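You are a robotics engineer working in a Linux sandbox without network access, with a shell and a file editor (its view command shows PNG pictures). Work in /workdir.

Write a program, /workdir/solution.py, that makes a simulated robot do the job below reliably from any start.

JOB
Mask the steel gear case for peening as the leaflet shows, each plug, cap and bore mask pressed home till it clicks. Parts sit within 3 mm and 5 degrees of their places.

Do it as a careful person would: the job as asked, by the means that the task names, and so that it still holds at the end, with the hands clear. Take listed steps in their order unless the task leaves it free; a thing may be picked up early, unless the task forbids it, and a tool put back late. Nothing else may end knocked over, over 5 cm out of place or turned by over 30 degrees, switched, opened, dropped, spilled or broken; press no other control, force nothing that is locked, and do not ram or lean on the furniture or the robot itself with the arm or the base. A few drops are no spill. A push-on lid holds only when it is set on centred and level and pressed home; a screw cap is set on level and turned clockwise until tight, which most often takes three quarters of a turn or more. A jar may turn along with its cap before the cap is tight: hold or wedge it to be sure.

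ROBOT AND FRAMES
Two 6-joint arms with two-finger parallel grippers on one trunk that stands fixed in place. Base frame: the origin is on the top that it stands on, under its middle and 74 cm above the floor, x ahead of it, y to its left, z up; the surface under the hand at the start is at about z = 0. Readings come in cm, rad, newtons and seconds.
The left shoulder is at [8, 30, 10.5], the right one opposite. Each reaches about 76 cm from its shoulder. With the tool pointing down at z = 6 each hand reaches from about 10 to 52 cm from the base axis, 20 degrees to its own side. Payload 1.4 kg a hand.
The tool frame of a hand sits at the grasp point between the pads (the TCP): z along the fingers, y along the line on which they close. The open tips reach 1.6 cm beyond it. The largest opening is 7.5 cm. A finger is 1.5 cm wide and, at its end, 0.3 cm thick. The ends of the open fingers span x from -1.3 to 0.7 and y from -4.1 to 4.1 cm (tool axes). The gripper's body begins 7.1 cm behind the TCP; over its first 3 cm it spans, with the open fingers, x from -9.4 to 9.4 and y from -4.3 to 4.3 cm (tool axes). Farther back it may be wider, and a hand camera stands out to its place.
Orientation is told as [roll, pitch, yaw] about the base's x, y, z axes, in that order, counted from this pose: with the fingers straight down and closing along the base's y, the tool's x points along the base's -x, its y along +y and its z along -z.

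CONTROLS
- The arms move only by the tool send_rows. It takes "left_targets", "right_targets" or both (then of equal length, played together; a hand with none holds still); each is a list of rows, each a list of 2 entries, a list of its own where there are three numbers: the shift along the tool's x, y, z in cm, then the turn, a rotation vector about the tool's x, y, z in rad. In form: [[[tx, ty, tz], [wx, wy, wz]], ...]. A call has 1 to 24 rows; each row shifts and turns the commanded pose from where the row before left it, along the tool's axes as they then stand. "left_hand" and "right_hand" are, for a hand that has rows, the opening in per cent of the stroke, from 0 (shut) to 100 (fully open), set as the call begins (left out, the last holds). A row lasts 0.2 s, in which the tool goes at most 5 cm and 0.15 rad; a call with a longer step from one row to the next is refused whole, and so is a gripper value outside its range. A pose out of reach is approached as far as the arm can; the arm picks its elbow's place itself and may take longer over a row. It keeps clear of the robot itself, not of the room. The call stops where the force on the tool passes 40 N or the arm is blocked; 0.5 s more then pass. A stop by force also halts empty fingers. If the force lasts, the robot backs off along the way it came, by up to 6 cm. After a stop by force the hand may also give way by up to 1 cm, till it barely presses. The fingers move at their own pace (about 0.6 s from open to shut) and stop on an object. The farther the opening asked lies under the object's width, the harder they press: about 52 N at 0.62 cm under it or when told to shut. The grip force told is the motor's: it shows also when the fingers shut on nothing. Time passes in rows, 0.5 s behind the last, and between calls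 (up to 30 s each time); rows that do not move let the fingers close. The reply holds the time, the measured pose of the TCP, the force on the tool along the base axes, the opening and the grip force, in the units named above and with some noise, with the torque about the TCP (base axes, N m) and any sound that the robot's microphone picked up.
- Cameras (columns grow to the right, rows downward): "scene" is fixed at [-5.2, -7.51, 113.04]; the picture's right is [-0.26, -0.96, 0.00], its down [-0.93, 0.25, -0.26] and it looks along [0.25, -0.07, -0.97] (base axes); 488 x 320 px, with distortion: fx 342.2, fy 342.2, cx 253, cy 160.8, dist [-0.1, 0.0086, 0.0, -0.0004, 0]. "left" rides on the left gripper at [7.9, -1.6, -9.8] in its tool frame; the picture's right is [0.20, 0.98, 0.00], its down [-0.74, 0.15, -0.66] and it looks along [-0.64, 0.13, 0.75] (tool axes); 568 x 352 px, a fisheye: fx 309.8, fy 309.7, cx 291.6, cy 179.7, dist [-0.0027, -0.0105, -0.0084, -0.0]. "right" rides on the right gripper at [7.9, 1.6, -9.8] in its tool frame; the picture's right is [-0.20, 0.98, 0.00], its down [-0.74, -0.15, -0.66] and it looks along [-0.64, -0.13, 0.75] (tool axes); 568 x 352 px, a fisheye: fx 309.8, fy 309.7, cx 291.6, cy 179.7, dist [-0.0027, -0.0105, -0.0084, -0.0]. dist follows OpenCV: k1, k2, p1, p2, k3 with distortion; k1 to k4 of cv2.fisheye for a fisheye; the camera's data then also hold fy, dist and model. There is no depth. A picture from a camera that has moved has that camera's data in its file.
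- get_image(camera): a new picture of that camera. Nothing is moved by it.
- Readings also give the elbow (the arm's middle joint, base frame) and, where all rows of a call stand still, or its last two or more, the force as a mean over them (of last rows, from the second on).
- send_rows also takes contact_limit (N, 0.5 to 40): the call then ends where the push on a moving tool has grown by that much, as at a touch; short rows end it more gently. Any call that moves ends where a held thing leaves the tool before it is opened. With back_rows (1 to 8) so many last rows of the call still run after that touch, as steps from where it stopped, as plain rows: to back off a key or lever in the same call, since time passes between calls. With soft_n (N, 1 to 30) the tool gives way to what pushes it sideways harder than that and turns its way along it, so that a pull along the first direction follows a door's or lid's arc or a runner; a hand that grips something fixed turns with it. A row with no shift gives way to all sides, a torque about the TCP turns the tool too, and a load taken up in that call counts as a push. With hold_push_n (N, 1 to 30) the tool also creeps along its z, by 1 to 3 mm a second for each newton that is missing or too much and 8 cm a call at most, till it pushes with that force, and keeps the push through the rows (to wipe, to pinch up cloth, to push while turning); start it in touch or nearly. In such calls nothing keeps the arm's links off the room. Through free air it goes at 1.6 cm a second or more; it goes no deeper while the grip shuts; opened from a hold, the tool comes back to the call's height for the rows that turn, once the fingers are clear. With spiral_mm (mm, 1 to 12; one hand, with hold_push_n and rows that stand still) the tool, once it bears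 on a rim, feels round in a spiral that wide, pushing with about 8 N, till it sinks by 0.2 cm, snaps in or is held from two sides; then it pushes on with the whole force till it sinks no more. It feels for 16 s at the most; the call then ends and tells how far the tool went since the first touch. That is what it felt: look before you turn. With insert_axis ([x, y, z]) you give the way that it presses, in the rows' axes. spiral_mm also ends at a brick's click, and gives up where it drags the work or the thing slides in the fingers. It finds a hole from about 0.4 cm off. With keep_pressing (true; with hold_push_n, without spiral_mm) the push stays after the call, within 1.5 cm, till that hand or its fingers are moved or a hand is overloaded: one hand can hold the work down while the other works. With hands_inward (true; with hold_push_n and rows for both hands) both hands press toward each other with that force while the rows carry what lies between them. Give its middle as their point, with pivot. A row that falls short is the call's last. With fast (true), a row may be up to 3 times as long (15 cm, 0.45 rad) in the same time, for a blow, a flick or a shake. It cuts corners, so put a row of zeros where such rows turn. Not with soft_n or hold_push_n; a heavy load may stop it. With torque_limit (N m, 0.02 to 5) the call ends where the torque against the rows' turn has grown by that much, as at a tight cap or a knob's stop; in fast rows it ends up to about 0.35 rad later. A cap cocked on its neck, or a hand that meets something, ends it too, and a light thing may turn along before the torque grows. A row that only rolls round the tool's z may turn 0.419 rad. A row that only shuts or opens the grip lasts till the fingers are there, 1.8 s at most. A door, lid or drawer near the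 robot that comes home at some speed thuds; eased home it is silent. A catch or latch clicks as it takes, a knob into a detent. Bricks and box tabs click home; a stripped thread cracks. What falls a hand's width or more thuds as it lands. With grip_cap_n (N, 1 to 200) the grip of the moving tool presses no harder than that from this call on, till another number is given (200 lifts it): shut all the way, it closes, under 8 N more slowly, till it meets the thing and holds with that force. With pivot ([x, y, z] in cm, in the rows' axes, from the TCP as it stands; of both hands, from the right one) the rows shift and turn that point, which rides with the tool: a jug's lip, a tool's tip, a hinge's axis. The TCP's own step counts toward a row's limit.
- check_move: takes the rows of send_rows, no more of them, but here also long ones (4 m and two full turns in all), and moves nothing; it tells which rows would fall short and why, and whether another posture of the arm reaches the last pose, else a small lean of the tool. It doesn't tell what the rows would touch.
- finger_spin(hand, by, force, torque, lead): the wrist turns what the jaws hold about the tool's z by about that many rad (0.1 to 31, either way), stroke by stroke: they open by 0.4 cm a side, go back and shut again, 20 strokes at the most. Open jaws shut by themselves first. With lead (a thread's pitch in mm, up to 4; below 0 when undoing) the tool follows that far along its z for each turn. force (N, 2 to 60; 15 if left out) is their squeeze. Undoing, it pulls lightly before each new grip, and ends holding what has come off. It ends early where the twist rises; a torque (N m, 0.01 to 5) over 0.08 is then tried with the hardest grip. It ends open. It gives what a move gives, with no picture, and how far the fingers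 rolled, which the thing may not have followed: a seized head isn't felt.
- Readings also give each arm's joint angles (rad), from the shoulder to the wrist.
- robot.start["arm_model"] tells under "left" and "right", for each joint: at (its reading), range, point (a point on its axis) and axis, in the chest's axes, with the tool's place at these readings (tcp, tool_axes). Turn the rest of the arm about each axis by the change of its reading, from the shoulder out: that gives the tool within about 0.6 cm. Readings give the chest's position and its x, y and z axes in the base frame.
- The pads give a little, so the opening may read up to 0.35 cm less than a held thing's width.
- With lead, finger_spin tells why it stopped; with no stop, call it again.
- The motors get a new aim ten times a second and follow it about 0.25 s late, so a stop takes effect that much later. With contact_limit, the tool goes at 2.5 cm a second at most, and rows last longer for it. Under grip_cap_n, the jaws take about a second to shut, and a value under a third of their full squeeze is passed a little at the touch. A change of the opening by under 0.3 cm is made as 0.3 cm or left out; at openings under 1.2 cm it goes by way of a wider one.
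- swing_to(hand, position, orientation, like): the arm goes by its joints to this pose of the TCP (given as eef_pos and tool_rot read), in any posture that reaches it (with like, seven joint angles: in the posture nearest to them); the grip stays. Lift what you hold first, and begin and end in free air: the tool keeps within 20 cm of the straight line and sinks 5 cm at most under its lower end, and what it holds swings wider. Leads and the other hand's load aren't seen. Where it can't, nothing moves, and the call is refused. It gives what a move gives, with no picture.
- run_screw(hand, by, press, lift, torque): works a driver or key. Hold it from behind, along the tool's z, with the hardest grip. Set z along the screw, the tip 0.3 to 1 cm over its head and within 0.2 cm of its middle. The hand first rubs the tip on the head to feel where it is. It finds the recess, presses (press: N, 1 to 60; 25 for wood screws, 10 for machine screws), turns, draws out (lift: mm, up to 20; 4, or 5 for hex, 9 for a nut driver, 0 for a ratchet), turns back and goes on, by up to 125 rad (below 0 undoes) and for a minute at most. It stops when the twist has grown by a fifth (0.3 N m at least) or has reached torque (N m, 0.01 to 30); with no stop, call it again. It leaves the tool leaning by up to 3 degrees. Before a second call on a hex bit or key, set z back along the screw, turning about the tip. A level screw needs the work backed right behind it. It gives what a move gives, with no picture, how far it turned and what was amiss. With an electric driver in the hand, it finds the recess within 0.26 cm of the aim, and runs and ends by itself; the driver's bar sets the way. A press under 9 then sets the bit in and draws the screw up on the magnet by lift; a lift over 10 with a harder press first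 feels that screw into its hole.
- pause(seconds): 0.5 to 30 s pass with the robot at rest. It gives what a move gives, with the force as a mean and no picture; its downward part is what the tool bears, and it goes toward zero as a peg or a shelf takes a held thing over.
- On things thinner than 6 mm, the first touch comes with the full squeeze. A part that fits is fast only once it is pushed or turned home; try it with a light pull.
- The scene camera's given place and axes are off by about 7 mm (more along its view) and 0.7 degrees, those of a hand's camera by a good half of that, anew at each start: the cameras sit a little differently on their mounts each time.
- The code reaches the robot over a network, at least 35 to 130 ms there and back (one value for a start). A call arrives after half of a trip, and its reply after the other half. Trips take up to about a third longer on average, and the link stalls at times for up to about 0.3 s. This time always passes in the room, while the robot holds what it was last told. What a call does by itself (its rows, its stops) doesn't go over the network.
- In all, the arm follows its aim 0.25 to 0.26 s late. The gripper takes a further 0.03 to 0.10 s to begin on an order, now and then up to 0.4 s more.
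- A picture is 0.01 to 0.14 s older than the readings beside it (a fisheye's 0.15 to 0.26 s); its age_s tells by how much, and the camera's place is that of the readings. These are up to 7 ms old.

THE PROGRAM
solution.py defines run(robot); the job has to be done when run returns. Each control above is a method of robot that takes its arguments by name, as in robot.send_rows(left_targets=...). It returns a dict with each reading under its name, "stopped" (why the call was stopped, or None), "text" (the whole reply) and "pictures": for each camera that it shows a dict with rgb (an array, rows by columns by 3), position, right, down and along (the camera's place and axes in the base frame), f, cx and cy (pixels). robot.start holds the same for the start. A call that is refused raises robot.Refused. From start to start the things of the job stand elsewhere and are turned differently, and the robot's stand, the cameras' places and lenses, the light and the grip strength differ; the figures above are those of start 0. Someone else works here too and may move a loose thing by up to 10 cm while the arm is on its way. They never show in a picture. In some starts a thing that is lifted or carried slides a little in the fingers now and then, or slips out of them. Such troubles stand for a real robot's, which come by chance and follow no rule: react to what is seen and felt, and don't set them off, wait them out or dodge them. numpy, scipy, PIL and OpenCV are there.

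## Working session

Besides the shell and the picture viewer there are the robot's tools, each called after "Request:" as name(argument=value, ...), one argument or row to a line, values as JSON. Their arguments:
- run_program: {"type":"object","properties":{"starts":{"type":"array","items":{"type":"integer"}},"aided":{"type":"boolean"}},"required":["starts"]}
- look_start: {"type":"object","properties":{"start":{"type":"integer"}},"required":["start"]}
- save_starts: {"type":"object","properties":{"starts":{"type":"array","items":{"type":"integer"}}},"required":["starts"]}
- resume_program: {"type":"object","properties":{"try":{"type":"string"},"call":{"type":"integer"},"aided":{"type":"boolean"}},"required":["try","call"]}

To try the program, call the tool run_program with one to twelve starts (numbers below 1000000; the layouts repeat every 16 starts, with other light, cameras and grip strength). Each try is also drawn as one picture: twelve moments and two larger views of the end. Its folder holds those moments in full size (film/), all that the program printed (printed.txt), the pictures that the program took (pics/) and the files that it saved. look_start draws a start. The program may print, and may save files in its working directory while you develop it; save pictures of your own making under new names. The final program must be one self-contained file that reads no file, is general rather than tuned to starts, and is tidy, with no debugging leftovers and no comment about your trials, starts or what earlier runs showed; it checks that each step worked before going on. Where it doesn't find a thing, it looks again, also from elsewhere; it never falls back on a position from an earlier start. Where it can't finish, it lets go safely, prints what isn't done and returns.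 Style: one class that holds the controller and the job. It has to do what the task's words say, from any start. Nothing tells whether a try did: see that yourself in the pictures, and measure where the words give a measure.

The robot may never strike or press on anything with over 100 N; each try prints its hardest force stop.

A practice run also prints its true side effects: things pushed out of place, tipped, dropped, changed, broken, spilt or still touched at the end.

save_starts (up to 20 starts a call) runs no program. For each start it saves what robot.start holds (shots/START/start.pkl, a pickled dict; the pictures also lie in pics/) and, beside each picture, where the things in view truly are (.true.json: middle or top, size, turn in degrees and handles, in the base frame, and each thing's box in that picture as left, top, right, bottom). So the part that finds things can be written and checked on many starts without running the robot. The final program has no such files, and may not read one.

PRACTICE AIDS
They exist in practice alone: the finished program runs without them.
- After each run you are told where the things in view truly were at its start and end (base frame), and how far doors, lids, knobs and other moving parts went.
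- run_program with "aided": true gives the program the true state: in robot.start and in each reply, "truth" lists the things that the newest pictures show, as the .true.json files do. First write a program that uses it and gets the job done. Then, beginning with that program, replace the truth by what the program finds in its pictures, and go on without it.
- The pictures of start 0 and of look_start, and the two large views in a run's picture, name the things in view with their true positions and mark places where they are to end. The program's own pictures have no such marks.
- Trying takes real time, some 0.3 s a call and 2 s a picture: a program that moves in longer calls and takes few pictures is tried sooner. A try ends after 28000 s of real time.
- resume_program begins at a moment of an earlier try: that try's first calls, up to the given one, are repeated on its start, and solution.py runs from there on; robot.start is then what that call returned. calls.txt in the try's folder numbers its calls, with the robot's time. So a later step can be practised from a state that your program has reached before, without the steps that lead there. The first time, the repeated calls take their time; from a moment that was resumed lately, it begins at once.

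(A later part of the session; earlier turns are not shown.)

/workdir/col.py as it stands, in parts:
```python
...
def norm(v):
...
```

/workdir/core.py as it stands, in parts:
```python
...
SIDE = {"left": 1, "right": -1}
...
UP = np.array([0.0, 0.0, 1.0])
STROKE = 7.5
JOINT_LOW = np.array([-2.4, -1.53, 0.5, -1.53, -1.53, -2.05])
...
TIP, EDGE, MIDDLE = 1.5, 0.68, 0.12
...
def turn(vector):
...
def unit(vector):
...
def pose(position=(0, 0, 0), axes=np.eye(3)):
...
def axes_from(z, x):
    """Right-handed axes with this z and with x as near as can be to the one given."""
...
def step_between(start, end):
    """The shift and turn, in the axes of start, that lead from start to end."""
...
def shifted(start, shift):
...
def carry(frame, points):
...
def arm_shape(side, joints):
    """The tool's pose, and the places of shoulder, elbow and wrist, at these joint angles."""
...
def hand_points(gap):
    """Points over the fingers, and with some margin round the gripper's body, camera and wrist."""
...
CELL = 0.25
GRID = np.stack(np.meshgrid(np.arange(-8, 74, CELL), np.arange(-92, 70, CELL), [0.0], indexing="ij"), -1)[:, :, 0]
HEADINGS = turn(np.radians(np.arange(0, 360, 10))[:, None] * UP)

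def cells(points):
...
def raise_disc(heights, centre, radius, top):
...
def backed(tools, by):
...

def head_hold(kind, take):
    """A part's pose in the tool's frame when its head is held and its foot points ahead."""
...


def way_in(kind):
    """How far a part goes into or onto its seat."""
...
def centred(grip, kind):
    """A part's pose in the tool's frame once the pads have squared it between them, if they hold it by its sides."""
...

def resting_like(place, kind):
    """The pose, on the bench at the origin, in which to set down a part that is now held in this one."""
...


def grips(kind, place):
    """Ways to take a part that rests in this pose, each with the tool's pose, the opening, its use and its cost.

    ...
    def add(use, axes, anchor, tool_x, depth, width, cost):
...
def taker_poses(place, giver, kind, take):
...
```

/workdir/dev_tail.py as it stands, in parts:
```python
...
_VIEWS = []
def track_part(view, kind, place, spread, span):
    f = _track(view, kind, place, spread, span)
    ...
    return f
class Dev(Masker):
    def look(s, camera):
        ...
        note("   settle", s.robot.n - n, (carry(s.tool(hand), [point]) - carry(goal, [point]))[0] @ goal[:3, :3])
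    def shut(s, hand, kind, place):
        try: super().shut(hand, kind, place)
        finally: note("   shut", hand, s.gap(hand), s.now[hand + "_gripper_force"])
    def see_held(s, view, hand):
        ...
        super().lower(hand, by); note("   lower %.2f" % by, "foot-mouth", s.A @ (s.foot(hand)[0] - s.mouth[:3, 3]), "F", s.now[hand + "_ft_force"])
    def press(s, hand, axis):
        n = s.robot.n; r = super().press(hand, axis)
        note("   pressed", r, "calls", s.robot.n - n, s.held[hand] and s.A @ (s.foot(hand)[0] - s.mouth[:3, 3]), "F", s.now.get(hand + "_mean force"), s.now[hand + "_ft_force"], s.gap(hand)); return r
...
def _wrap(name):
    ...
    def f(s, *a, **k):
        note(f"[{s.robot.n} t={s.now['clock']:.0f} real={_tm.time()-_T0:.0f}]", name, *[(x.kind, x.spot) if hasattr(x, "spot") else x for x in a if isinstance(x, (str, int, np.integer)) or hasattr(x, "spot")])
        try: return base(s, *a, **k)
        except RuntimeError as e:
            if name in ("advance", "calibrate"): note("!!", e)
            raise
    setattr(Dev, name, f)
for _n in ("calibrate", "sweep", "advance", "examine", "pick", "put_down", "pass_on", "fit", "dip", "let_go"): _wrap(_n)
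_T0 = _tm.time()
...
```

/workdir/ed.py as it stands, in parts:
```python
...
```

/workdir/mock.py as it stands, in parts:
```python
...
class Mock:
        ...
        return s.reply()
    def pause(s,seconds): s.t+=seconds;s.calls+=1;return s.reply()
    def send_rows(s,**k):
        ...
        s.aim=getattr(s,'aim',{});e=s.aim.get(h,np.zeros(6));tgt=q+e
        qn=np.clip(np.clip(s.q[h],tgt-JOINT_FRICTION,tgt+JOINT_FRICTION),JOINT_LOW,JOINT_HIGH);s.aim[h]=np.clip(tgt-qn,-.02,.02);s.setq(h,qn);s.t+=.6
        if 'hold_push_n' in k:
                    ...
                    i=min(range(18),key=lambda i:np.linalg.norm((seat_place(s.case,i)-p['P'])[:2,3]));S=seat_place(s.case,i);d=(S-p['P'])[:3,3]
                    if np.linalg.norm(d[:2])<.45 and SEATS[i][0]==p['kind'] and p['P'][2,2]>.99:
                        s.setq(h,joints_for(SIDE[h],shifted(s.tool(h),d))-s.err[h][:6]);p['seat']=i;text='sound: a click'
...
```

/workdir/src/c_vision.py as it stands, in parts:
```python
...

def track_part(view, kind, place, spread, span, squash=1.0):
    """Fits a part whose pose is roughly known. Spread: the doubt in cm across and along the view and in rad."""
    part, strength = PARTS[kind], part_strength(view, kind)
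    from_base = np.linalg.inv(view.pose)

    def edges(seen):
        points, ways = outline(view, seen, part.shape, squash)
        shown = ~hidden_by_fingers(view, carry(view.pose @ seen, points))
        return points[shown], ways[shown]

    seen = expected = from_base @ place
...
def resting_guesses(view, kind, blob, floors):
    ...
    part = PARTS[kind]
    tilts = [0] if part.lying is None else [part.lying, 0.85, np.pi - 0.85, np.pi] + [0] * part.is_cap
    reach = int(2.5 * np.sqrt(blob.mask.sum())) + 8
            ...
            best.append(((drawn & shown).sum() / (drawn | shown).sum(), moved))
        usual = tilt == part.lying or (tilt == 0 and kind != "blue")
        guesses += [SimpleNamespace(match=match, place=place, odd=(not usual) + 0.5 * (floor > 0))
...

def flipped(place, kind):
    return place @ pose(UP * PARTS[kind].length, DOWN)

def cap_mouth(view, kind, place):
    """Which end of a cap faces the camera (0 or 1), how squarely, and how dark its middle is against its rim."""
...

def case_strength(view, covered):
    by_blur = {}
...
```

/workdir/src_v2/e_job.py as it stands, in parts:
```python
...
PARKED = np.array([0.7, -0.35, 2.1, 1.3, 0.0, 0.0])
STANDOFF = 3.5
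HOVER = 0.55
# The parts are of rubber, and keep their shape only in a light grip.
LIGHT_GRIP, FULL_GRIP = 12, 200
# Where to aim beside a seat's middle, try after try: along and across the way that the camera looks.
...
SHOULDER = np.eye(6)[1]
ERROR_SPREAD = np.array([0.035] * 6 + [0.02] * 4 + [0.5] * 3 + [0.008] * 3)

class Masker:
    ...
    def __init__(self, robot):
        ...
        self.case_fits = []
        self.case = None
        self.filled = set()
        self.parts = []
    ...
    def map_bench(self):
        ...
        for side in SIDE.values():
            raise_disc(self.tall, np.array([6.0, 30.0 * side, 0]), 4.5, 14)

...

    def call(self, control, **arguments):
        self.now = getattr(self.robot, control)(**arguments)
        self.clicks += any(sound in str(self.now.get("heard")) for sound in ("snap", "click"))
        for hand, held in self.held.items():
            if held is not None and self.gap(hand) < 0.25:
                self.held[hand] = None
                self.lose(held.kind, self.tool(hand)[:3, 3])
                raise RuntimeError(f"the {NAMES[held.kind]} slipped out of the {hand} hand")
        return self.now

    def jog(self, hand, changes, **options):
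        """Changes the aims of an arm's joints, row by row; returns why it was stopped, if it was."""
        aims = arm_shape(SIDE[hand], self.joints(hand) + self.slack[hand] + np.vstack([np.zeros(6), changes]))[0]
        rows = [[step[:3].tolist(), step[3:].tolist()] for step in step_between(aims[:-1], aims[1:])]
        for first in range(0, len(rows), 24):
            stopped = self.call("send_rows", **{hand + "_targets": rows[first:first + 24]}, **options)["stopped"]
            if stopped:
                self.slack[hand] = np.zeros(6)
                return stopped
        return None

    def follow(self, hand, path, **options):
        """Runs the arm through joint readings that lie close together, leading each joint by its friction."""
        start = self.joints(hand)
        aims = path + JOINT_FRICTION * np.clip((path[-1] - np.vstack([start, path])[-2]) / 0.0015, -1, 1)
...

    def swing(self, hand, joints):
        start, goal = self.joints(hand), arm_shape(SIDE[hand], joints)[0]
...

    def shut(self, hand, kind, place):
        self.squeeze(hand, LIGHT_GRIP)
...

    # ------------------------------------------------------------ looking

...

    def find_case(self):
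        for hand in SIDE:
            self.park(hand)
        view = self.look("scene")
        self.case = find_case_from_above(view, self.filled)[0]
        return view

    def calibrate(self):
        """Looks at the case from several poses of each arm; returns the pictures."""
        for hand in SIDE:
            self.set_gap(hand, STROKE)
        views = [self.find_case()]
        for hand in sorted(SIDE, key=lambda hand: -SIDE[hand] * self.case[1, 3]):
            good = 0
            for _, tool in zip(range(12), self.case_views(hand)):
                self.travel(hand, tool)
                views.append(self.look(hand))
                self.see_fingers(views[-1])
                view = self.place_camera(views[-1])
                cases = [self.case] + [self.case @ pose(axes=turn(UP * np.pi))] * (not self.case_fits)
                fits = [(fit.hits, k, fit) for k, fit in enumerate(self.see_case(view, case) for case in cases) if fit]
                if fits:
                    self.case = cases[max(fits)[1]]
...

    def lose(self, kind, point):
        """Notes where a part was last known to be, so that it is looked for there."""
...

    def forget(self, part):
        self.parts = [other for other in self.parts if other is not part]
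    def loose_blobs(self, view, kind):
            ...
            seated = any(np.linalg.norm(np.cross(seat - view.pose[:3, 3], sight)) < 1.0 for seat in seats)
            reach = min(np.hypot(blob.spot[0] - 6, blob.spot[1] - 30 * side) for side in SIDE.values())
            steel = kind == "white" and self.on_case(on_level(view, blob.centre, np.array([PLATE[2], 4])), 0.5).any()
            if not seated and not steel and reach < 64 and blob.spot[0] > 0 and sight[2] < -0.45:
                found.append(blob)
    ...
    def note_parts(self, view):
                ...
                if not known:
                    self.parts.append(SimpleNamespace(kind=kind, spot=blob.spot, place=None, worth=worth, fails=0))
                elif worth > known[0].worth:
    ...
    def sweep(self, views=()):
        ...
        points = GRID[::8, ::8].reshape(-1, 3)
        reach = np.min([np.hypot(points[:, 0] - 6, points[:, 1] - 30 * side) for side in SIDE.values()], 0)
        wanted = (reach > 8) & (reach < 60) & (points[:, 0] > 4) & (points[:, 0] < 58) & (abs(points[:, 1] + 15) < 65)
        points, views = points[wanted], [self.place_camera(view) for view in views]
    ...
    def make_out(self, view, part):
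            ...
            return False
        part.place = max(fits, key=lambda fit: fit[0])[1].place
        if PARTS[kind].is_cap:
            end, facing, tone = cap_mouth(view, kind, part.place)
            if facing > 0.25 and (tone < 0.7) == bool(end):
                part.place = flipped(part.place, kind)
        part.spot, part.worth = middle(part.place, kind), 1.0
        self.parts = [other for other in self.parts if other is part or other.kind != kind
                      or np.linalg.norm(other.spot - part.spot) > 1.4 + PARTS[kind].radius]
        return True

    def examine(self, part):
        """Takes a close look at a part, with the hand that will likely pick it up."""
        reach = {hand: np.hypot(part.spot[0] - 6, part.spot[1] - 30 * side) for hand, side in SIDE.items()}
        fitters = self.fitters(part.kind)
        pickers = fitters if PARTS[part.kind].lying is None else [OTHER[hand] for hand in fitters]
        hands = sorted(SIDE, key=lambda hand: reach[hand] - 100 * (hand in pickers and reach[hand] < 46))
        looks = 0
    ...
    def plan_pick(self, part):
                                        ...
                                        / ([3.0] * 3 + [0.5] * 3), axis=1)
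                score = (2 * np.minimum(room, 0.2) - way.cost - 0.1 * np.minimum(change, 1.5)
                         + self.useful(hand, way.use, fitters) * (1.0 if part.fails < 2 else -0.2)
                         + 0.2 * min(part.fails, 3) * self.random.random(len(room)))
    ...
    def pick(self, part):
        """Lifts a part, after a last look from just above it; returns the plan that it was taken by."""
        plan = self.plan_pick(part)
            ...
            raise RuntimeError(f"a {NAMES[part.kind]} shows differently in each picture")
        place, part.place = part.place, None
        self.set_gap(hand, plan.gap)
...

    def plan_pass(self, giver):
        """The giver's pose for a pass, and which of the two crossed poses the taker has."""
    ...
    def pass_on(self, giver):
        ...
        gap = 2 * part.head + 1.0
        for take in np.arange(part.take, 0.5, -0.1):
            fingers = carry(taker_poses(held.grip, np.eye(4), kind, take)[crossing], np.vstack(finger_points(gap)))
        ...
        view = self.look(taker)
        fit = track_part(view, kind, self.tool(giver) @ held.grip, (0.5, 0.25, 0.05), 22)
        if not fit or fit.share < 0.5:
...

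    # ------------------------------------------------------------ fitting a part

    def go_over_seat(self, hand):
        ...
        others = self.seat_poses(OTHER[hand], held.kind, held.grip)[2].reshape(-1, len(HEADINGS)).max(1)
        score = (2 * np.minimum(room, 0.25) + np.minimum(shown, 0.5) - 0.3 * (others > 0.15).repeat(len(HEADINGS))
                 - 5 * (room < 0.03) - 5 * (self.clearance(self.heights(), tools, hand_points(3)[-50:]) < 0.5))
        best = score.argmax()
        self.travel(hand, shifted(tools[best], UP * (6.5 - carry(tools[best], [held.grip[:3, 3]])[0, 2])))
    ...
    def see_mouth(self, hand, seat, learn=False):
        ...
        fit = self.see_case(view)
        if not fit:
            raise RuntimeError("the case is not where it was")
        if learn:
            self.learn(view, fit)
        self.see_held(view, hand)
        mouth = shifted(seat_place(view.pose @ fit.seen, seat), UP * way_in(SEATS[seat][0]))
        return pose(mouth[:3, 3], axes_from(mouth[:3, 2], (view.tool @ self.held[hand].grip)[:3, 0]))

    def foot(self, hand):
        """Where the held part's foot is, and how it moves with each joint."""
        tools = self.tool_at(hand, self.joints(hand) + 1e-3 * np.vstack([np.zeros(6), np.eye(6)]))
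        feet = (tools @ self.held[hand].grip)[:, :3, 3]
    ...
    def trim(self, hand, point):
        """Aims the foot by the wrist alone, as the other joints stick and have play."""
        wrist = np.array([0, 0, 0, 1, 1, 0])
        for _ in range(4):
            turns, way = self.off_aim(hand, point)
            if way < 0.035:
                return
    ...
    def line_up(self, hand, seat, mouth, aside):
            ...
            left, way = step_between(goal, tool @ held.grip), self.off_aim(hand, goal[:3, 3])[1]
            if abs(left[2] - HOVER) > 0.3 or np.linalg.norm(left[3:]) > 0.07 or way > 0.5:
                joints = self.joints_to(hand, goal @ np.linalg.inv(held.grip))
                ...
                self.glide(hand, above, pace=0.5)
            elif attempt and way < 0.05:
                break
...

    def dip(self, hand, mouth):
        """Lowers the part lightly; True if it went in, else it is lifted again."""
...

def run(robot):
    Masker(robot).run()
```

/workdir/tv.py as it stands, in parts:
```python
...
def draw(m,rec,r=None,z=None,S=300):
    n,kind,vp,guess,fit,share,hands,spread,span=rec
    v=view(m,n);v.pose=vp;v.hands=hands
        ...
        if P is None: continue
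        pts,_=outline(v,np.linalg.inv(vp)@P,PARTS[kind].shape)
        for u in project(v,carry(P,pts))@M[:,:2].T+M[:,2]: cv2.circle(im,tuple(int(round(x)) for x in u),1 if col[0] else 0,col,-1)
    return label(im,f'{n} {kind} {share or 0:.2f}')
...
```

```bash
cd /workdir && grep -h "squash" runs/012*/notes.txt | sort | cut -c1-130 | awk 'NR%2==1' | head -14; for d in runs/012*; do awk '/advance/{k=$NF} /pressed/{print k, $2, $4, $0}' $d/notes.txt | sed 's/pressed.*calls//' | cut -c1-130; done; grep -h "stops so far" runs/012*/notes.txt | tail -1 | cut -c1-300
```

```text
   squash blue [(6, 0.8, 29.9), (25, 0.8, 29.8), (200, 0.8, 30.1), (12, 0.8, 29.9)]
   squash blue [(6, 1.55, 8.2), (25, 0.87, 27.7), (200, 0.85, 27.6), (12, 0.85, 27.7)]
   squash green [(6, 1.86, 7.9), (25, 1.74, 20.8), (200, 1.65, 56.1), (12, 1.8, 13.6)]
   squash green [(6, 1.93, 8.0), (25, 1.76, 23.8), (200, 1.69, 52.8), (12, 1.83, 13.8)]
   squash orange [(6, 2.09, 7.3), (25, 2.01, 21.1), (200, 1.94, 52.9), (12, 2.01, 15.8)]
   squash orange [(6, 2.11, 7.1), (25, 2.02, 22.0), (200, 1.96, 48.5), (12, 2.05, 14.6)]
   squash red [(6, 0.57, 8.3), (25, 0.49, 24.3), (200, 0.46, 56.2), (12, 0.53, 14.4)]
   squash red [(6, 1.06, 20.5), (25, 1.06, 26.9), (200, 0.99, 46.9), (12, 1.08, 14.2)]
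   squash white [(6, 1.14, 9.3), (25, 0.91, 28.0), (200, 0.76, 53.8), (12, 1.03, 16.3)]
   squash white [(6, 1.18, 10.3), (25, 0.97, 22.4), (200, 0.76, 53.7), (12, 1.06, 14.0)]
   squash yellow [(6, 1.04, 20.8), (25, 1.02, 29.0), (200, 0.99, 50.7), (12, 1.06, 14.1)]
   squash yellow [(6, 1.42, 7.6), (25, 1.33, 21.8), (200, 1.25, 55.6), (12, 1.33, 15.1)]
green True 1     1 [ 0.05 -0.06 -1.04] F [-1.4, 0.5, 12.19] [1.2, 0.2, 15.5] 2.07
orange True 2     2 [ 0.2   0.01 -1.4 ] F [-3.99, 0.41, 24.1] [-5.4, 1.9, 25.4] 2.07
red True 1     1 [ 0.07 -0.   -1.2 ] F [0.21, 0.04, 9.02] [-0.7, -0.8, 13.1] 1.03
yellow True 1     1 [-0.23 -0.08 -1.15] F [1.47, 0.62, 11.82] [1.6, 0.1, 15.8] 1.32
white False 3     3 [-0.11  0.1  -1.17] F [-3.78, 5.72, 28.48] [-3.1, 5.1, 28.7] 0.75
green True 1     1 [ 0.02  0.01 -1.  ] F [1.24, -1.05, 11.02] [2.1, -1.6, 14.8] 2.07
orange True 2     2 [ 0.    0.07 -1.17] F [-0.34, -1.29, 20.47] [-0.3, -2.1, 23.2] 2.03
red True 1     1 [ 0.18  0.03 -1.03] F [1.65, -0.92, 11.33] [1.6, -0.6, 13.6] 1.04
yellow True 1     1 [-0.26  0.05 -1.34] F [1.71, 1.83, 9.07] [2.7, 3.0, 11.7] 1.34
white True 2     2 [ 0.16 -0.05 -1.33] F [-2.18, -0.64, 23.78] [-3.6, -0.4, 25.7] 1.46
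orange True 2     2 [ 0.12  0.13 -1.36] F [-2.66, 0.42, 23.9] [-2.5, -0.1, 26.1] 2.01
red True 1     1 [ 0.05 -0.03 -1.09] F [0.45, 0.0, 10.08] [0.6, 0.6, 13.7] 1.03
yellow True 1     1 [-0.1   0.05 -1.11] F [0.62, 0.06, 11.4] [0.6, -0.9, 14.9] 1.33
blue False 3     3 [ 0.02  0.09 -1.04] F [-1.02, 0.76, 26.71] [-2.9, 1.8, 27.7] 0.72
white False 3     3 [ 0.47 -0.23 -1.09] F [-10.22, 9.25, 30.49] [-10.0, 9.4, 29.7] 0.8
green True 2     2 [ 0.07  0.1  -1.12] F [-0.72, 0.11, 22.52] [-0.7, -2.0, 25.3] 2.03
orange True 2     2 [ 0.12  0.12 -1.32] F [-3.24, -1.05, 23.75] [-4.3, -1.1, 25.0] 2.06
red True 1     1 [-0.02  0.02 -1.3 ] F [1.51, 0.66, 11.31] [1.4, 1.4, 14.5] 1.04
yellow True 1     1 [-0.11  0.02 -1.18] F [1.96, -2.65, 10.57] [0.5, -1.2, 12.3] 1.33
white False 3     3 [ 0.19  0.   -1.28] F [2.09, 0.14, 27.63] [1.2, -0.1, 27.8] 1.42
   reply 572 swing_to None ['stops so far: 1, the hardest at 40 N']
```

```bash
cd /workdir && cp -r src src_v3 && python3 - <<'P'
from ed import *
# ---- vision
between('c','def cap_mouth(','def case_strength(','''def cap_evidence(view, kind, place, squash=1.0):
    """How strongly a picture says that a cap lies as given (above zero) or the other way round (below zero).

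    The closed end has bevelled corners. The open end is darker in its middle than on its rim.
    """
    facing = unit(view.pose[:3, 3] - middle(place, kind)) @ place[:3, 2]
    fits = [track_part(view, kind, tried, (0.4, 0.3, 0.1), 0, squash) for tried in (place, flipped(place, kind))]
    if None in fits:
        return 0.0
    tones = []
    for radii, percent in (((0.12, 0.24, 0.33), 15), ((PARTS[kind].head - 0.13,), 20)):
        points = carry(fits[int(facing > 0)].place, np.vstack([ring(24) * [r, r * squash, 0] for r in radii]))
        points = points[~hidden_by_fingers(view, points)]
        tones.append(np.percentile(sample(view.light, project(view, points)), percent) if len(points) else 1.0)
    closed = np.clip((tones[0] / (tones[1] + 1e-3) - 0.88) / 0.08, -4, 2) * ramp(abs(facing), 0.2, 0.4)
    bevel = 12 * (fits[1].scatter - fits[0].scatter) * ramp(abs(facing), 0.75, 0.55)
    return (np.sign(facing) * closed + bevel) * ramp(max(fit.share for fit in fits), 0.55, 0.85)


''')
sub('c','[part.lying, 0.85, np.pi - 0.85, np.pi] + [0] * part.is_cap','[part.lying, 0.85, np.pi - 0.85, np.pi, 0]')
sub('c','(tilt == 0 and kind != "blue")','(tilt == 0 and kind in ("green", "orange", "white"))')
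sub('c','def flipped(','''def slid(view, place, point, rise):
    """A part's pose when it is moved along the line of sight to one of its points, so that it rises by so much."""
    sight = point - view.pose[:3, 3]
    return shifted(place, sight * rise / sight[2])


def flipped(''')
# ---- planning
between('d','def resting_like(','def grips(','''def rests(tool, grip, kind):
    """Poses, on the bench at the origin, in which to set down a held part: first those from which it ends lying."""
    place, part = tool @ grip, PARTS[kind]
    axis = place[:3, 2]
    if part.lying is None or (part.is_cap and axis[2] > 0.9):
        tilts = [0]
    elif abs(axis[2]) > 0.6:
        tilts = [0.7, 0] if axis[2] > 0 else [np.pi - 0.85, np.pi]
    else:
        tilts = [part.lying]
    for tilt, lean in product(tilts, (-0.3, 0.3)):
        wanted = unit((axis + lean * tool[:3, 0]) * [1, 1, 0]) * np.sin(tilt) + UP * np.cos(tilt)
        across = np.cross(axis, wanted)
        rest = pose(axes=turn(unit(across) * np.arctan2(np.linalg.norm(across), axis @ wanted)) @ place[:3, :3])
        yield shifted(rest, -middle(rest, kind) * [1, 1, 0] - UP * underside(rest, kind))


''')
sub('d','def head_hold(','''def reach(hand, points):
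    """How far points lie from a hand's shoulder, seen from above."""
    return np.hypot(points[..., 0] - 6, points[..., 1] - 30 * SIDE[hand])


def loose_part(kind, spot, worth, place=None):
    """A part on the bench. worth: how surely it is there. heading: the summed evidence of where its head points."""
    return SimpleNamespace(kind=kind, spot=spot, worth=worth, place=place, fails=0,
                           heading=np.zeros(3) if place is None else 2 * place[:3, 2])


def head_hold(''')
# ---- job
between('e','HOVER = 0.55','ERROR_SPREAD','''# The foot is aimed from so far over its seat, and then sent so far into it, which the soft arm turns into a light push.
HOVER, DIP = 0.8, 1.6
# The parts are of rubber, and keep their shape only in a light grip.
LIGHT_GRIP, FULL_GRIP = 12, 200
# Where to aim beside a seat's middle, try after try: along and across the way that the camera looks.
SEARCH = [(0, 0), (0, 0), (0, 0), (0.1, 0), (-0.1, 0), (0, 0.09), (0, -0.09)]
# A dying wobble frees a joint of its friction, and leaves it at its aim.
WOBBLE = 3 * np.sin(np.arange(1, 17) * np.pi / 2) * np.linspace(15 / 16, 0, 16)
SHOULDER, PITCH, SWAY = np.eye(6)[[1, 3, 4]]
# Three circles of the wrist, which help a part over the rim of its seat.
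ROCKING = (np.tile(ring(7), (3, 1))[:, :2] @ [0.035 * PITCH, 0.05 * SWAY]) * np.sin(np.linspace(0.15, np.pi, 21))[:, None]
''')
sub('e','''        self.case = None
        self.filled''','''        self.case = self.case_from_above = None
        self.filled''')
sub('e','raise_disc(self.tall, np.array([6.0, 30.0 * side, 0]), 4.5, 14)','raise_disc(self.tall, np.array([7.0, 30.0 * side, 0]), 7, 18)')
between('e','    def call(self','    def jog(','''    def call(self, control, **arguments):
        """Runs a control of the robot, and takes note of what clicks home, pops out or slips from a hand."""
        self.now = getattr(self.robot, control)(**arguments)
        heard = str(self.now.get("heard"))
        self.clicks += "snap" in heard or "click" in heard
        if "pop" in heard and self.filled:
            tips = np.array([along(self.tool(hand), TIP) for hand in SIDE])
            self.unseat(min(range(len(SEATS)),
                            key=lambda seat: np.linalg.norm(tips - seat_place(self.case, seat)[:3, 3], axis=1).min()))
        for hand, held in self.held.items():
            if held and self.gap(hand) < 0.25:
                self.held[hand] = None
                self.parts.append(loose_part(held.kind, self.tool(hand)[:3, 3] * [1, 1, 0] + UP * 0.8, 0.5))
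                raise RuntimeError(f"the {NAMES[held.kind]} slipped out of the {hand} hand")
        return self.now

    def unseat(self, seat):
        """Takes the part of a seat as lying loose in it."""
        if seat in self.filled:
            self.filled.remove(seat)
            kind, place = SEATS[seat][0], shifted(seat_place(self.case, seat), UP * 0.15)
            self.parts.append(loose_part(kind, middle(place, kind), 1.5, place))

''')
sub('e','''    def swing(self, hand, joints):''','''    def withdraw(self, hand, goal):
        """Moves away from the work, also where the first move only takes a push off or is cut short."""
        for _ in range(3):
            if np.linalg.norm(self.tool(hand)[:3, 3] - goal[:3, 3]) > 1:
                self.glide(hand, goal)

    def ease(self, hand):
        """Takes the push off a hand, by aiming the arm at where it is."""
        self.swing(hand, self.joints(hand))

    def swing(self, hand, joints):''')
between('e','    def shut(self','    # ------------------------------------------------------------ looking','''    def shut(self, hand, kind, place, use):
        """Grips a part that is in this pose, for one of the uses that grips() names."""
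        self.squeeze(hand, LIGHT_GRIP)
        if self.gap(hand) < 0.25:
            raise RuntimeError(f"the {hand} hand shut on nothing")
        grip = centred(np.linalg.inv(self.tool(hand)) @ place, kind)
        self.held[hand] = SimpleNamespace(kind=kind, grip=grip, taken=grip, use=use, tries=0)

    def squash(self, hand):
        """The width of the held part between the fingers, as a share of its own."""
        held = self.held[hand]
        radius = PARTS[held.kind].head if held.use == "fit" else PARTS[held.kind].foot
        return (self.gap(hand) + PAD_GIVE) / (2 * radius)

    def release(self, hand, least=0.0):
        self.held[hand] = None
        self.set_gap(hand, max(self.gap(hand) + 1.3, least))

''')
sub('a','STROKE = 7.5','STROKE, PAD_GIVE = 7.5, 0.11')
between('e','    def find_case(self)','    def calibrate(','''    def find_case(self):
        """Finds the case in the scene picture; returns the picture, and how the case has moved since the last one."""
        for hand in SIDE:
            self.park(hand)
        view, before = self.look("scene"), self.case_from_above
        case = self.case_from_above = find_case_from_above(view, self.filled)[0]
        if before is None:
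            self.case = case
            return view, None
        if case[:3, 0] @ before[:3, 0] < 0:
            case = self.case_from_above = case @ HALF_TURN
        moved = np.linalg.norm(step_between(before, case) / ([1.0] * 3 + [0.1] * 3)) > 1
        return view, case @ np.linalg.inv(before) if moved else None

    def move_case(self, case):
        """Takes the case to stand here now, and keeps what the earlier sights of it taught about the arms."""
        case = pose(case[:3, 3] * [1, 1, 0], axes_from(UP, case[:3, 0]))
        for fit in self.case_fits:
            fit.camera = np.linalg.inv(case) @ self.case @ fit.camera
        self.case = case

''')
sub('e','''        views = [self.find_case()]
''','''        self.case_fits, self.case_from_above = [], None
        views = [self.find_case()[0]]
''')
sub('e','self.case @ pose(axes=turn(UP * np.pi))','self.case @ HALF_TURN')
sub('d','HEADINGS = turn(','HALF_TURN = pose(axes=turn(UP * np.pi))\nHEADINGS = turn(')
between('e','    def lose(self','    def forget(','')
sub('e','''            reach = min(np.hypot(blob.spot[0] - 6, blob.spot[1] - 30 * side) for side in SIDE.values())
''','''            near = min(reach(hand, blob.spot) for hand in SIDE) < 64
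''')
sub('e','not steel and reach < 64 and','not steel and near and')
sub('e','self.parts.append(SimpleNamespace(kind=kind, spot=blob.spot, place=None, worth=worth, fails=0))','self.parts.append(loose_part(kind, blob.spot, worth))')
sub('e','''        reach = np.min([np.hypot(points[:, 0] - 6, points[:, 1] - 30 * side) for side in SIDE.values()], 0)
        wanted = (reach > 8) & (reach < 60) &''','''        far = np.minimum(reach("left", points), reach("right", points))
        wanted = (far > 8) & (far < 60) &''')
sub('e','''        part.place = max(fits, key=lambda fit: fit[0])[1].place
        if PARTS[kind].is_cap:
            end, facing, tone = cap_mouth(view, kind, part.place)
            if facing > 0.25 and (tone < 0.7) == bool(end):
                part.place = flipped(part.place, kind)
        part.spot, part.worth = middle(part.place, kind), 1.0
''','''        place = max(fits, key=lambda fit: fit[0])[1].place
        if PARTS[kind].is_cap:
            part.heading = part.heading + place[:3, 2] * cap_evidence(view, kind, place)
            if part.heading @ place[:3, 2] + place[2, 2] < 0:
                place = flipped(place, kind)
        rise = min(np.array(self.floors_near(middle(place, kind))) - underside(place, kind), key=abs)
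        if abs(rise) < 0.55:
            place = slid(view, place, middle(place, kind), rise)
        part.place = getattr(track_part(view, kind, place, (0.4, 0.1, 0.1), 0), "place", place)
        part.spot, part.worth = middle(part.place, kind), 1.0
''')
sub('e','''        reach = {hand: np.hypot(part.spot[0] - 6, part.spot[1] - 30 * side) for hand, side in SIDE.items()}
''','''        far = {hand: reach(hand, part.spot) for hand in SIDE}
''')
sub('e','reach[hand] - 100 * (hand in pickers and reach[hand] < 46)','far[hand] - 100 * (hand in pickers and far[hand] < EASY_REACH)')
sub('e','STANDOFF = 3.5\n','STANDOFF = 3.5\n# Farther out the arm is less exact, and a part is first brought nearer in a grip that forgives more.\nEASY_REACH = 44\n')
sub('e','''                score = (2 * np.minimum(room, 0.2) - way.cost - 0.1 * np.minimum(change, 1.5)
                         + self.useful(hand, way.use, fitters) * (1.0 if part.fails < 2 else -0.2)''','''                easy = part.fails < 2 if way.use == "fit" else not part.fails and reach(hand, part.spot) < EASY_REACH
                score = (2 * np.minimum(room, 0.2) - way.cost - 0.1 * np.minimum(change, 1.5)
                         + self.useful(hand, way.use, fitters) * (1.0 if easy else -0.4)''')
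between('e','''        place, part.place = part.place, None''','    def plan_pass(','''        place, part.place, part.heading = part.place, None, part.heading / 4
        goal = shifted(plan.tool, -UP * 0.2 * (plan.use == "move"))
        self.set_gap(hand, plan.gap)
        self.glide(hand, backed(goal, 1.6))
        if not self.glide(hand, goal, contact_limit=15) and plan.use != "move":
            self.settle(hand, goal, UP * TIP, np.array([0.12, 0.2, 0.25]), 2)
        if np.linalg.norm((along(self.tool(hand), TIP) - along(plan.tool, TIP)) / [0.6, 0.6, 0.5]) > 1:
            raise RuntimeError(f"the fingers do not get down to a {NAMES[part.kind]}")
        self.shut(hand, part.kind, place, plan.use)
        self.forget(part)
        self.withdraw(hand, shifted(backed(self.tool(hand), 1.5), UP * 2.5))

    def fetch(self, kind):
        """Finds a part of this kind and picks it up."""
        part = self.next_part(kind)
        try:
            if part.place is None:
                self.examine(part)
            self.pick(part)
        except RuntimeError:
            part.fails, part.place = part.fails + 1, None
            raise

    def plan_rest(self, hand, gap):
        """A free spot for the held part, with it so turned that it can be taken as its seat needs; the tool's pose."""
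        held, heights = self.held[hand], self.heights()
        kind, fitters = held.kind, self.fitters(held.kind)
        free = cv2.distanceTransform((heights == 0).astype(np.uint8), cv2.DIST_L2, 5) * CELL - PARTS[kind].radius
        spots = GRID[::8, ::8][(free[::8, ::8] > 1.8) & (GRID[::8, ::8, 0] > 12)]
        spots = spots[(abs(spots[:, 1]) < 45) & (spots[:, 0] < 46)]
        turns = pose(spots[:, None], HEADINGS[::2]).reshape(-1, 4, 4)
        for rest in rests(self.tool(hand), held.grip, kind):
            tools = turns @ rest @ np.linalg.inv(held.grip)
            room = np.minimum(self.room(hand, tools), self.room(hand, shifted(tools, UP * STANDOFF)))
            fine = (room > 0.04) & (self.clearance(heights, backed(tools, 0.4), hand_points(gap)) > 0)
            if not fine.any():
                continue
            places, onward = turns[fine], np.full(fine.sum(), -1.0)
            for picker, way in product(SIDE, grips(kind, rest)):
                if self.useful(picker, way.use, fitters) and len(way.tools):
                    easy = np.minimum((EASY_REACH - 3 - reach(picker, places[:, :3, 3])) / 10,
                                      (reach(picker, places[:, :3, 3]) - 17) / 10)
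                    for tool in way.tools[way.cost <= way.cost.min()][::6]:
                        onward = np.maximum(onward, np.minimum(self.room(picker, places @ backed(tool, STANDOFF)), easy))
            score = (np.minimum(room[fine], 0.15) + np.minimum(onward, 0.3) + 0.04 * np.minimum(free[cells(places[:, :3, 3])], 6)
                     + 0.1 * max(held.tries - 1, 0) * self.random.random(len(places)))
            return tools[fine][score.argmax()]
        raise RuntimeError(f"no free spot for a {NAMES[kind]}")

    def put_down(self, hand):
        """Sets the held part on the bench."""
        held = self.held[hand]
        part = PARTS[held.kind]
        gap = max(self.gap(hand) + 1.3, 0 if part.lying is None else 2 * part.radius + 1.2)
        tool = self.plan_rest(hand, gap)
        self.travel(hand, shifted(tool, UP * STANDOFF))
        self.glide(hand, shifted(tool, UP * 0.8))
        self.glide(hand, shifted(tool, -UP * 0.15), contact_limit=8)
        self.release(hand, gap)
        place = tool @ held.grip
        self.parts.append(loose_part(held.kind, middle(place, held.kind), 1.0, place))
        self.withdraw(hand, backed(self.tool(hand), STANDOFF))

    def see_held(self, view, hand):
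        """Finds in the hand's own picture how the part lies in its fingers: as it was taken, unless it has slid."""
        held, squash = self.held[hand], min(self.squash(hand), 1)
        best = track_part(view, held.kind, view.tool @ held.taken, (0.25, 0.03, 0.02), 12, squash)
        needed = best.share + 0.12 if best else 0
        for tilt in (0, -0.3, 0.3) if needed < 0.97 else ():
            tilted = pose(UP * TIP, turn([0, tilt, 0])) @ pose(-UP * TIP) @ held.taken
            fit = track_part(view, held.kind, view.tool @ tilted, (0.5, 0.15, 0.2), 22, squash)
            if fit and fit.share > needed:
                best, needed = fit, fit.share + 0.03
        if not best or best.share < 0.5:
            raise RuntimeError(f"the {NAMES[held.kind]} does not lie in the fingers as it should")
        held.grip = np.linalg.inv(view.tool) @ best.place
        if needed < best.share + 0.1:
            held.taken = held.grip

''')
sub('e','''        """Lifts a part, after a last look from just above it; returns the plan that it was taken by."""''','''        """Lifts a part, after a last look from just above it."""''')
sub('e','for take in np.arange(part.take, 0.5, -0.1):','for take in np.arange(part.take * (1 if held.tries == 1 else 0.8), 0.5, -0.1):')
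between('e','''        fit = track_part(view, kind, self.tool(giver) @ held.grip, (0.5''','    # ------------------------------------------------------------ fitting','''        squash = min(self.squash(giver), 1)
        fit = track_part(view, kind, self.tool(giver) @ held.grip, (0.5, 0.25, 0.02), 22, squash)
        if not fit or fit.share < 0.5:
            raise RuntimeError(f"the {taker} camera does not make out the {NAMES[kind]} in the other hand")
        if part.is_cap and cap_evidence(view, kind, fit.place, squash) < -1:
            held.grip, held.use = flipped(held.grip, kind), "move"
            raise RuntimeError(f"the {NAMES[kind]} is held the wrong way round")
        goal = taker_poses(fit.place, self.tool(giver), kind, take)[crossing]
        self.settle(taker, goal, UP * TIP, np.array([0.12, 0.15, 0.15]))
        self.shut(taker, kind, fit.place, "fit")
        if self.squash(taker) > 1.15:
            self.release(taker)
            raise RuntimeError(f"the {taker} hand does not hold the {NAMES[kind]} by its head")
        self.release(giver)
        self.withdraw(giver, self.tool(giver) @ pose([-3.5, 0, -2.5]))
        self.park(giver)

''')
sub('e','''        score = (2 * np.minimum(room, 0.25) + np.minimum(shown, 0.5) - 0.3 * (others > 0.15).repeat(len(HEADINGS))
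''','''        score = (2 * np.minimum(room, 0.25) + np.minimum(shown, 0.5) - 0.3 * (others > 0.15).repeat(len(HEADINGS))
                 + 0.3 * (held.tries - 1) * self.random.random(len(tools))
''')
sub('e','''        if not fit:
            raise RuntimeError("the case is not where it was")
        if learn:
            self.learn(view, fit)
''','''        if not fit:
            self.back_off()
            moved = self.find_case()[1]
            if moved is not None:
                self.move_case(moved @ self.case)
            raise RuntimeError("the case is not where it was")
        if np.linalg.norm((view.pose @ fit.seen - self.case)[:2, 3]) > 1.2:
            self.move_case(view.pose @ fit.seen)
        if learn:
            self.learn(view, fit)
''')
sub('e','''        wrist = np.array([0, 0, 0, 1, 1, 0])
''','''        wrist = PITCH + SWAY
''')
sub('e','if abs(left[2] - HOVER) > 0.3 or','if abs(left[2] - HOVER) > 0.5 or')
sub('e','if way < 0.035:','if way < 0.04:')
sub('e','elif attempt and way < 0.05:','elif attempt and way < 0.055:')
between('e','    def dip(self','def run(robot)','''    def depth(self, hand, mouth):
        return mouth[2, 3] - self.foot(hand)[0][2]

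    def dip(self, hand, mouth):
        """Lowers the part with a light push, and rocks it if it stays on the rim; True if it seems to be in."""
        self.lower(hand, DIP - self.depth(hand, mouth))
        if self.depth(hand, mouth) < 0.2 + 0.45 * way_in(self.held[hand].kind):
            self.jog(hand, ROCKING)
        return self.depth(hand, mouth) > 0.5

    def press(self, hand):
        """Grips hard and pushes along the part's axis, harder and harder, till it clicks; False if it does not."""
        clicks, axis = self.clicks, -self.held[hand].grip[:3, 2]
        self.squeeze(hand, FULL_GRIP)
        if self.squash(hand) < 0.75:
            return False  # A cap that gives so much is not on its pin.
        pushes = [dict(hold_push_n=force, insert_axis=axis.tolist(), **{hand + "_targets": [STILL] * rows})
                  for force, rows in ((20, 5), (30, 5), (30, 10))]
        pushes += [{hand + "_targets": [[(0.25 * axis).tolist(), STILL[1]]] * 2}] * 4
        for push in pushes:
            if self.clicks > clicks or self.call("send_rows", **push)["stopped"]:
                break
        return self.clicks > clicks

    def feel_grip(self, hand, seat):
        """With the foot on the rim of its seat, the rim's height tells how far from the camera the part is held."""
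        held, view = self.held[hand], self.look(hand)
        fit = self.see_case(view)
        if fit:
            self.see_held(view, hand)
            rim = seat_place(view.pose @ fit.seen, seat)[2, 3] + way_in(held.kind) - 0.05
            place = view.tool @ held.grip
            place = slid(view, place, place[:3, 3], np.clip(rim - place[2, 3], -0.5, 0.5))
            held.grip = held.taken = np.linalg.inv(view.tool) @ place

    def seated(self, hand, seat):
        """Whether a part shows on this seat, from where the hand is or else from another side."""
        kind, place = SEATS[seat][0], seat_place(self.case, seat)
        for again in (False, True):
            tool = self.aim_at(hand, middle(place, kind), 19, 0) if again else None
            if tool is not None:
                self.travel(hand, tool)
            fit = track_part(self.look(hand), kind, place, (0.4, 0.15, 0.03), 10)
            if fit and fit.share > 0.45:
                return True
        return False

    def fit(self, hand):
        """Takes the held part to an open seat and presses it home."""
        kind, seat = self.held[hand].kind, self.go_over_seat(hand)
        mouth, clicks = self.see_mouth(hand, seat, learn=True), self.clicks
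        for aside in SEARCH:
            mouth = self.line_up(hand, seat, mouth, aside)
            entered = self.dip(hand, mouth)
            if self.clicks > clicks or (entered and self.press(hand)):
                break
            if not entered or self.squash(hand) < 0.75:
                self.feel_grip(hand, seat)
            self.ease(hand)
            self.lower(hand, -HOVER - self.depth(hand, mouth))
            self.squeeze(hand, LIGHT_GRIP)
        else:
            raise RuntimeError(f"the {NAMES[kind]} does not go into its seat")
        self.filled.add(seat)
        self.ease(hand)
        self.release(hand)
        self.withdraw(hand, shifted(self.tool(hand), UP * STANDOFF))
        if not self.seated(hand, seat):
            self.unseat(seat)
            raise RuntimeError(f"the {NAMES[kind]} did not stay in its seat")

    # ------------------------------------------------------------ the job

    def missing(self):
        return [kind for kind in ORDER for _ in self.open_seats(kind)]

    def advance(self):
        """Takes the next step: fits, passes on or puts down the part that a hand holds, or else picks one up."""
        for hand, held in self.held.items():
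            if held:
                held.tries += 1
                steps = {"fit": self.fit, "pass": self.pass_on, "move": self.put_down}
                return steps[held.use if held.tries <= 2 else "move"](hand)
        return self.fetch(self.missing()[0])

    def back_off(self):
        """Takes a hand that is close to the other one or to the work a little way off, an empty one first."""
        for hand in sorted(SIDE, key=lambda hand: self.held[hand] is not None):
            tool = self.tool(hand)
            if self.apart(hand, tool) < 5:
                self.withdraw(hand, backed(tool, STANDOFF))
            elif self.clearance(self.heights(), tool, self.load_points(hand)) < 2:
                self.withdraw(hand, shifted(backed(tool, 1), UP * 2.5))

    def attempt(self, step, *arguments):
        """Runs a step; if it does not work, says why, backs off and returns False."""
        for action in (lambda: step(*arguments), self.back_off):
            try:
                action()
                return action is not self.back_off
            except (RuntimeError, self.robot.Refused) as trouble:
                print(f"Trouble: {trouble}.")
        return False

    def prepare(self):
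        """Learns where the case and the parts are, and how far the arms are from their readings."""
        views = self.calibrate()
        if self.find_case()[1] is not None:
            raise RuntimeError("the case has moved")
        self.sweep(views)

    def run(self):
        ready = any(self.attempt(self.prepare) for _ in range(3))
        steps, most = 0, 0
        while ready and self.missing() and steps < 30:
            self.attempt(self.advance)
            steps, most = (0, len(self.filled)) if len(self.filled) > most else (steps + 1, most)
        for hand, _ in product(SIDE, range(2)):
            if self.held[hand]:
                self.attempt(self.put_down, hand)
            self.attempt(self.park, hand)
        missing = ", ".join(NAMES[kind] for kind in self.missing())
        print(f"Not fitted: {missing}." if missing else "The case is masked.")


''')
P
python3 - <<'P'
import re
p='/workdir/src/e_job.py';s=open(p).read()
i=s.index('    def attempt(self');j=s.index('    def prepare(self')
s=s[:i]+'''    def attempt(self, step, *arguments, then_back_off=True):
        """Runs a step; if it does not work, says why, backs off and returns False."""
        try:
            step(*arguments)
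            return True
        except (RuntimeError, self.robot.Refused) as trouble:
            print(f"Trouble: {trouble}.")
        if then_back_off:
            self.attempt(self.back_off, then_back_off=False)
        return False

'''+s[j:]
open(p,'w').write(s)
p='/workdir/dev_tail.py';s=open(p).read()
i=s.index('def track_part(');j=s.index('class Dev(')
s=s[:i]+'''def track_part(view, kind, place, spread, span, squash=1.0):
    f = _track(view, kind, place, spread, span, squash)
    if span or spread[1] == 0.1:
        note("   track", view.n, kind, spread[1], None if not f else f"share {f.share:.2f} hits {f.hits} sq {squash:.2f} moved {(middle(f.place,kind)-middle(place,kind))} turn {np.degrees(np.arccos(min(1,f.place[:3,2]@place[:3,2]))):.0f} mid {middle(f.place,kind)} tilt {np.degrees(np.arccos(f.place[2,2])):.0f}")
        _VIEWS.append((view.n, kind, view.pose, place, f and f.place, f and f.share, view.hands, spread, span, squash))
    return f
_evidence = cap_evidence
def cap_evidence(view, kind, place, squash=1.0):
    e = _evidence(view, kind, place, squash); note("   evidence %.1f" % e, "axis", place[:3, 2]); return e
'''+s[j:]
s=s.replace('''    def shut(s, hand, kind, place):
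        try: super().shut(hand, kind, place)''','''    def shut(s, hand, kind, place, use):
        try: super().shut(hand, kind, place, use)''')
s=s.replace('''note("   shut", hand, s.gap(hand), s.now[hand + "_gripper_force"])''','''note("   shut", hand, s.gap(hand), s.now[hand + "_gripper_force"], s.held[hand] and s.held[hand].grip[:3, 3])''')
s=s.replace('''    def press(s, hand, axis):
        n = s.robot.n; r = super().press(hand, axis)''','''    def dip(s, hand, mouth):
        r = super().dip(hand, mouth); note("   dipped", r, s.A @ (s.foot(hand)[0] - mouth[:3, 3]), "F", s.now[hand + "_ft_force"], s.gap(hand)); return r
    def feel_grip(s, hand, seat):
        g = s.held[hand].grip; super().feel_grip(hand, seat); note("   felt", s.held[hand].grip[:3, 3] - g[:3, 3])
    def seated(s, hand, seat):
        r = super().seated(hand, seat); note("   seated", r, seat, len(s.filled)); return r
    def press(s, hand):
        n = s.robot.n; r = super().press(hand)''')
s=s.replace('if name in ("advance", "calibrate"): note("!!", e)','if name in ("advance", "prepare"): note("!!", e)')
s=s.replace('("calibrate", "sweep", "advance", "examine", "pick", "put_down", "pass_on", "fit", "dip", "let_go")','("prepare", "sweep", "advance", "fetch", "examine", "pick", "put_down", "pass_on", "fit", "back_off")')
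s=s.replace('''        note(f"[{s.robot.n} t=''','''        if name != "advance": note(f"[{s.robot.n} t=''')
open(p,'w').write(s)
p='/workdir/tv.py';s=open(p).read()
s=s.replace('n,kind,vp,guess,fit,share,hands,spread,span=rec','n,kind,vp,guess,fit,share,hands,spread,span,sq=rec').replace("PARTS[kind].shape)\n        for u","PARTS[kind].shape,sq)\n        for u")
open(p,'w').write(s)
P
./build.sh dev; awk 'length>120{print FILENAME": "FNR": "length}' src/*.py
```

```text
src/e_job.py: 18: 122
src/e_job.py: 223: 122
src/e_job.py: 730: 121
src/e_job.py: 731: 129
```

```bash
cd /workdir && export OMP_NUM_THREADS=1; (for n in 0 3 6; do python3 mock.py $n 2>&1 | tail -8 | cut -c1-200; done > tmp/ma.txt &  for n in 10 11 4; do python3 mock.py $n 2>&1 | tail -8 | cut -c1-200; done > tmp/mb.txt; wait); cat tmp/ma.txt tmp/mb.txt
```

```text
MISS [ 0.68 -0.18  0.68] [ 0.09 -0.    1.  ]
MISS [ 0.68 -0.18  0.68] [ 0.09 -0.    1.  ]
MISS [0.59 0.01 0.66] [0.09 0.   1.  ]
MISS [0.59 0.01 0.66] [0.09 0.   1.  ]
MISS [0.59 0.01 0.66] [0.09 0.   1.  ]
Trouble: the red plug does not go into its seat.
Not fitted: red plug, red plug, red plug, red plug, yellow plug, yellow plug, yellow plug, yellow plug, blue cap, blue cap, blue cap, blue cap, white cap, white cap.
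0 seated 4 t 4923 calls 2550 pics 208 real 40
Trouble: no free spot for a red plug.
Trouble: no free spot for a red plug.
Trouble: no free spot for a red plug.
Trouble: no free spot for a red plug.
Trouble: no free spot for a red plug.
Trouble: no free spot for a red plug.
Not fitted: red plug, red plug, red plug, red plug, red plug, yellow plug, yellow plug, yellow plug, yellow plug, blue cap, blue cap, blue cap, blue cap, white cap, white cap.
3 seated 3 t 1206 calls 685 pics 71 real 19
MISS [0.55 0.18 0.58] [0.07 0.03 1.  ]
MISS [0.55 0.18 0.58] [0.07 0.03 1.  ]
MISS [0.56 0.31 0.6 ] [0.07 0.03 1.  ]
MISS [0.56 0.31 0.6 ] [0.07 0.03 1.  ]
MISS [0.56 0.31 0.6 ] [0.07 0.03 1.  ]
Trouble: the large bore mask does not go into its seat.
Not fitted: large bore mask, small bore mask, red plug, red plug, red plug, red plug, red plug, red plug, yellow plug, yellow plug, yellow plug, yellow plug, blue cap, blue cap, blue cap, blue cap, wh
6 seated 0 t 4271 calls 2053 pics 153 real 27
Trouble: no way to take a yellow plug.
Trouble: no free way for the right hand.
Trouble: no way to take a yellow plug.
Trouble: no way to take a yellow plug.
Trouble: no way to take a yellow plug.
Trouble: no way to take a yellow plug.
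Not fitted: yellow plug, blue cap, blue cap, blue cap, blue cap, white cap, white cap.
10 seated 11 t 1152 calls 927 pics 139 real 38
MISS [ 0.63 -0.18  0.66] [ 0.07 -0.04  1.  ]
MISS [ 0.63 -0.18  0.66] [ 0.07 -0.04  1.  ]
MISS [ 0.63 -0.18  0.66] [ 0.07 -0.04  1.  ]
Trouble: the red plug does not go into its seat.
Trouble: no free spot for a red plug.
Trouble: no free spot for a red plug.
Not fitted: red plug, yellow plug, yellow plug, yellow plug, yellow plug, blue cap, blue cap, blue cap, blue cap, white cap, white cap.
11 seated 7 t 3059 calls 1705 pics 158 real 34
MISS [0.55 0.14 0.67] [0.08 0.03 1.  ]
MISS [0.55 0.14 0.67] [0.08 0.03 1.  ]
MISS [0.52 0.35 0.65] [0.08 0.03 1.  ]
MISS [0.52 0.35 0.65] [0.08 0.03 1.  ]
MISS [0.52 0.35 0.65] [0.08 0.03 1.  ]
Trouble: the red plug does not go into its seat.
Not fitted: red plug, red plug, red plug, red plug, yellow plug, yellow plug, yellow plug, yellow plug, blue cap, blue cap, blue cap, blue cap, white cap, white cap.
4 seated 4 t 2541 calls 1410 pics 127 real 26
```

```bash
cd /workdir && python3 - <<'P'
s=open('mock.py').read()
s=s.replace("s.aim[h]=np.clip(tgt-qn,-.02,.02);s.setq(h,qn)","s.aim[h]=np.clip(tgt-qn,-.02,.02);s.setq(h,s.contact(h,qn))")
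s=s.replace("    def pause(","""    def contact(s,h,qn):
        for p in s.parts:
            if h in p['hands'] and p['seat'] is None:
                qs=np.linspace(s.q[h],qn,40);F=(arm_shape(SIDE[h],qs+s.err[h][:6])[0]@p['hands'][h])[:,:3,3]
                i=min(range(18),key=lambda i:np.linalg.norm(seat_place(s.case,i)[:2,3]-F[-1,:2]));S=seat_place(s.case,i)[:3,3]
                if np.linalg.norm(S[:2]-F[-1,:2])<1.2 and F[-1,2]<F[0,2]-.01:
                    d=S[2]+way_in(SEATS[i][0])-F[:,2];k=np.abs(d).argmin();lim=.75*way_in(SEATS[i][0]) if np.linalg.norm(S[:2]-F[k,:2])<.25 or d[0]>.5 else 0.1
                    return qs[max(0,(d<=lim).sum()-1)]
        return qn
    def pause(""").replace("<.45 and SEATS","<.7 and SEATS")
open('mock.py','w').write(s)
P
cat > mk.sh <<'P'
#!/bin/bash
# mk.sh slip n... : mock runs, two at a time
export OMP_NUM_THREADS=1; slip=$1; shift
printf "%s\n" "$@" | xargs -P2 -I{} sh -c "python3 mock.py {} $slip 2>&1 | cut -c1-110 | sed 's/MISS.*/MISS/' | sort | uniq -c | sort -rn | head -7 > tmp/mk{}.txt"
for n in "$@"; do cat tmp/mk$n.txt; echo; done
P
chmod +x mk.sh; ./mk.sh 0 0 3 6 10 11 4
```

```text
     26 Trouble: no free spot for a yellow plug.
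      5 Trouble: the right arm did not get through: None.
      3 Trouble: the left arm did not get through: None.
      1 Trouble: no free way for the left hand.
      1 Not fitted: yellow plug, yellow plug, yellow plug, yellow plug, blue cap, blue cap, blue cap, blue cap, white 
      1 0 seated 8 t 815 calls 662 pics 91 real 29

      2 Trouble: the right arm did not get through: None.
      1 Trouble: no free way for the left hand.
      1 The case is masked.
      1 3 seated 18 t 1406 calls 1166 pics 161 real 38

     33 Trouble: no way to take a yellow plug.
      2 Trouble: no free way for the left hand.
      1 Trouble: the left arm did not get through: None.
      1 Not fitted: yellow plug, blue cap, blue cap, blue cap, blue cap, white cap, white cap.
      1 6 seated 11 t 1045 calls 896 pics 136 real 38

     30 Trouble: no way to take a yellow plug.
      4 Trouble: the right arm did not get through: None.
      1 Trouble: the left arm did not get through: None.
      1 Trouble: no free way for the right hand.
      1 Trouble: no free way for the left hand.
      1 Not fitted: yellow plug, blue cap, blue cap, blue cap, blue cap, white cap, white cap.
      1 10 seated 11 t 1035 calls 865 pics 135 real 36

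     28 Trouble: no free spot for a red plug.
      4 Trouble: the right arm did not get through: None.
      1 Trouble: no free way for the right hand.
      1 Not fitted: red plug, red plug, red plug, yellow plug, yellow plug, yellow plug, yellow plug, blue cap, blue c
      1 11 seated 5 t 447 calls 355 pics 58 real 20

     31 Trouble: no way to take a yellow plug.
      4 Trouble: the right arm did not get through: None.
      1 Trouble: the left arm did not get through: None.
      1 Not fitted: yellow plug, blue cap, blue cap, blue cap, blue cap, white cap, white cap.
      1 4 seated 11 t 1073 calls 905 pics 138 real 36
```

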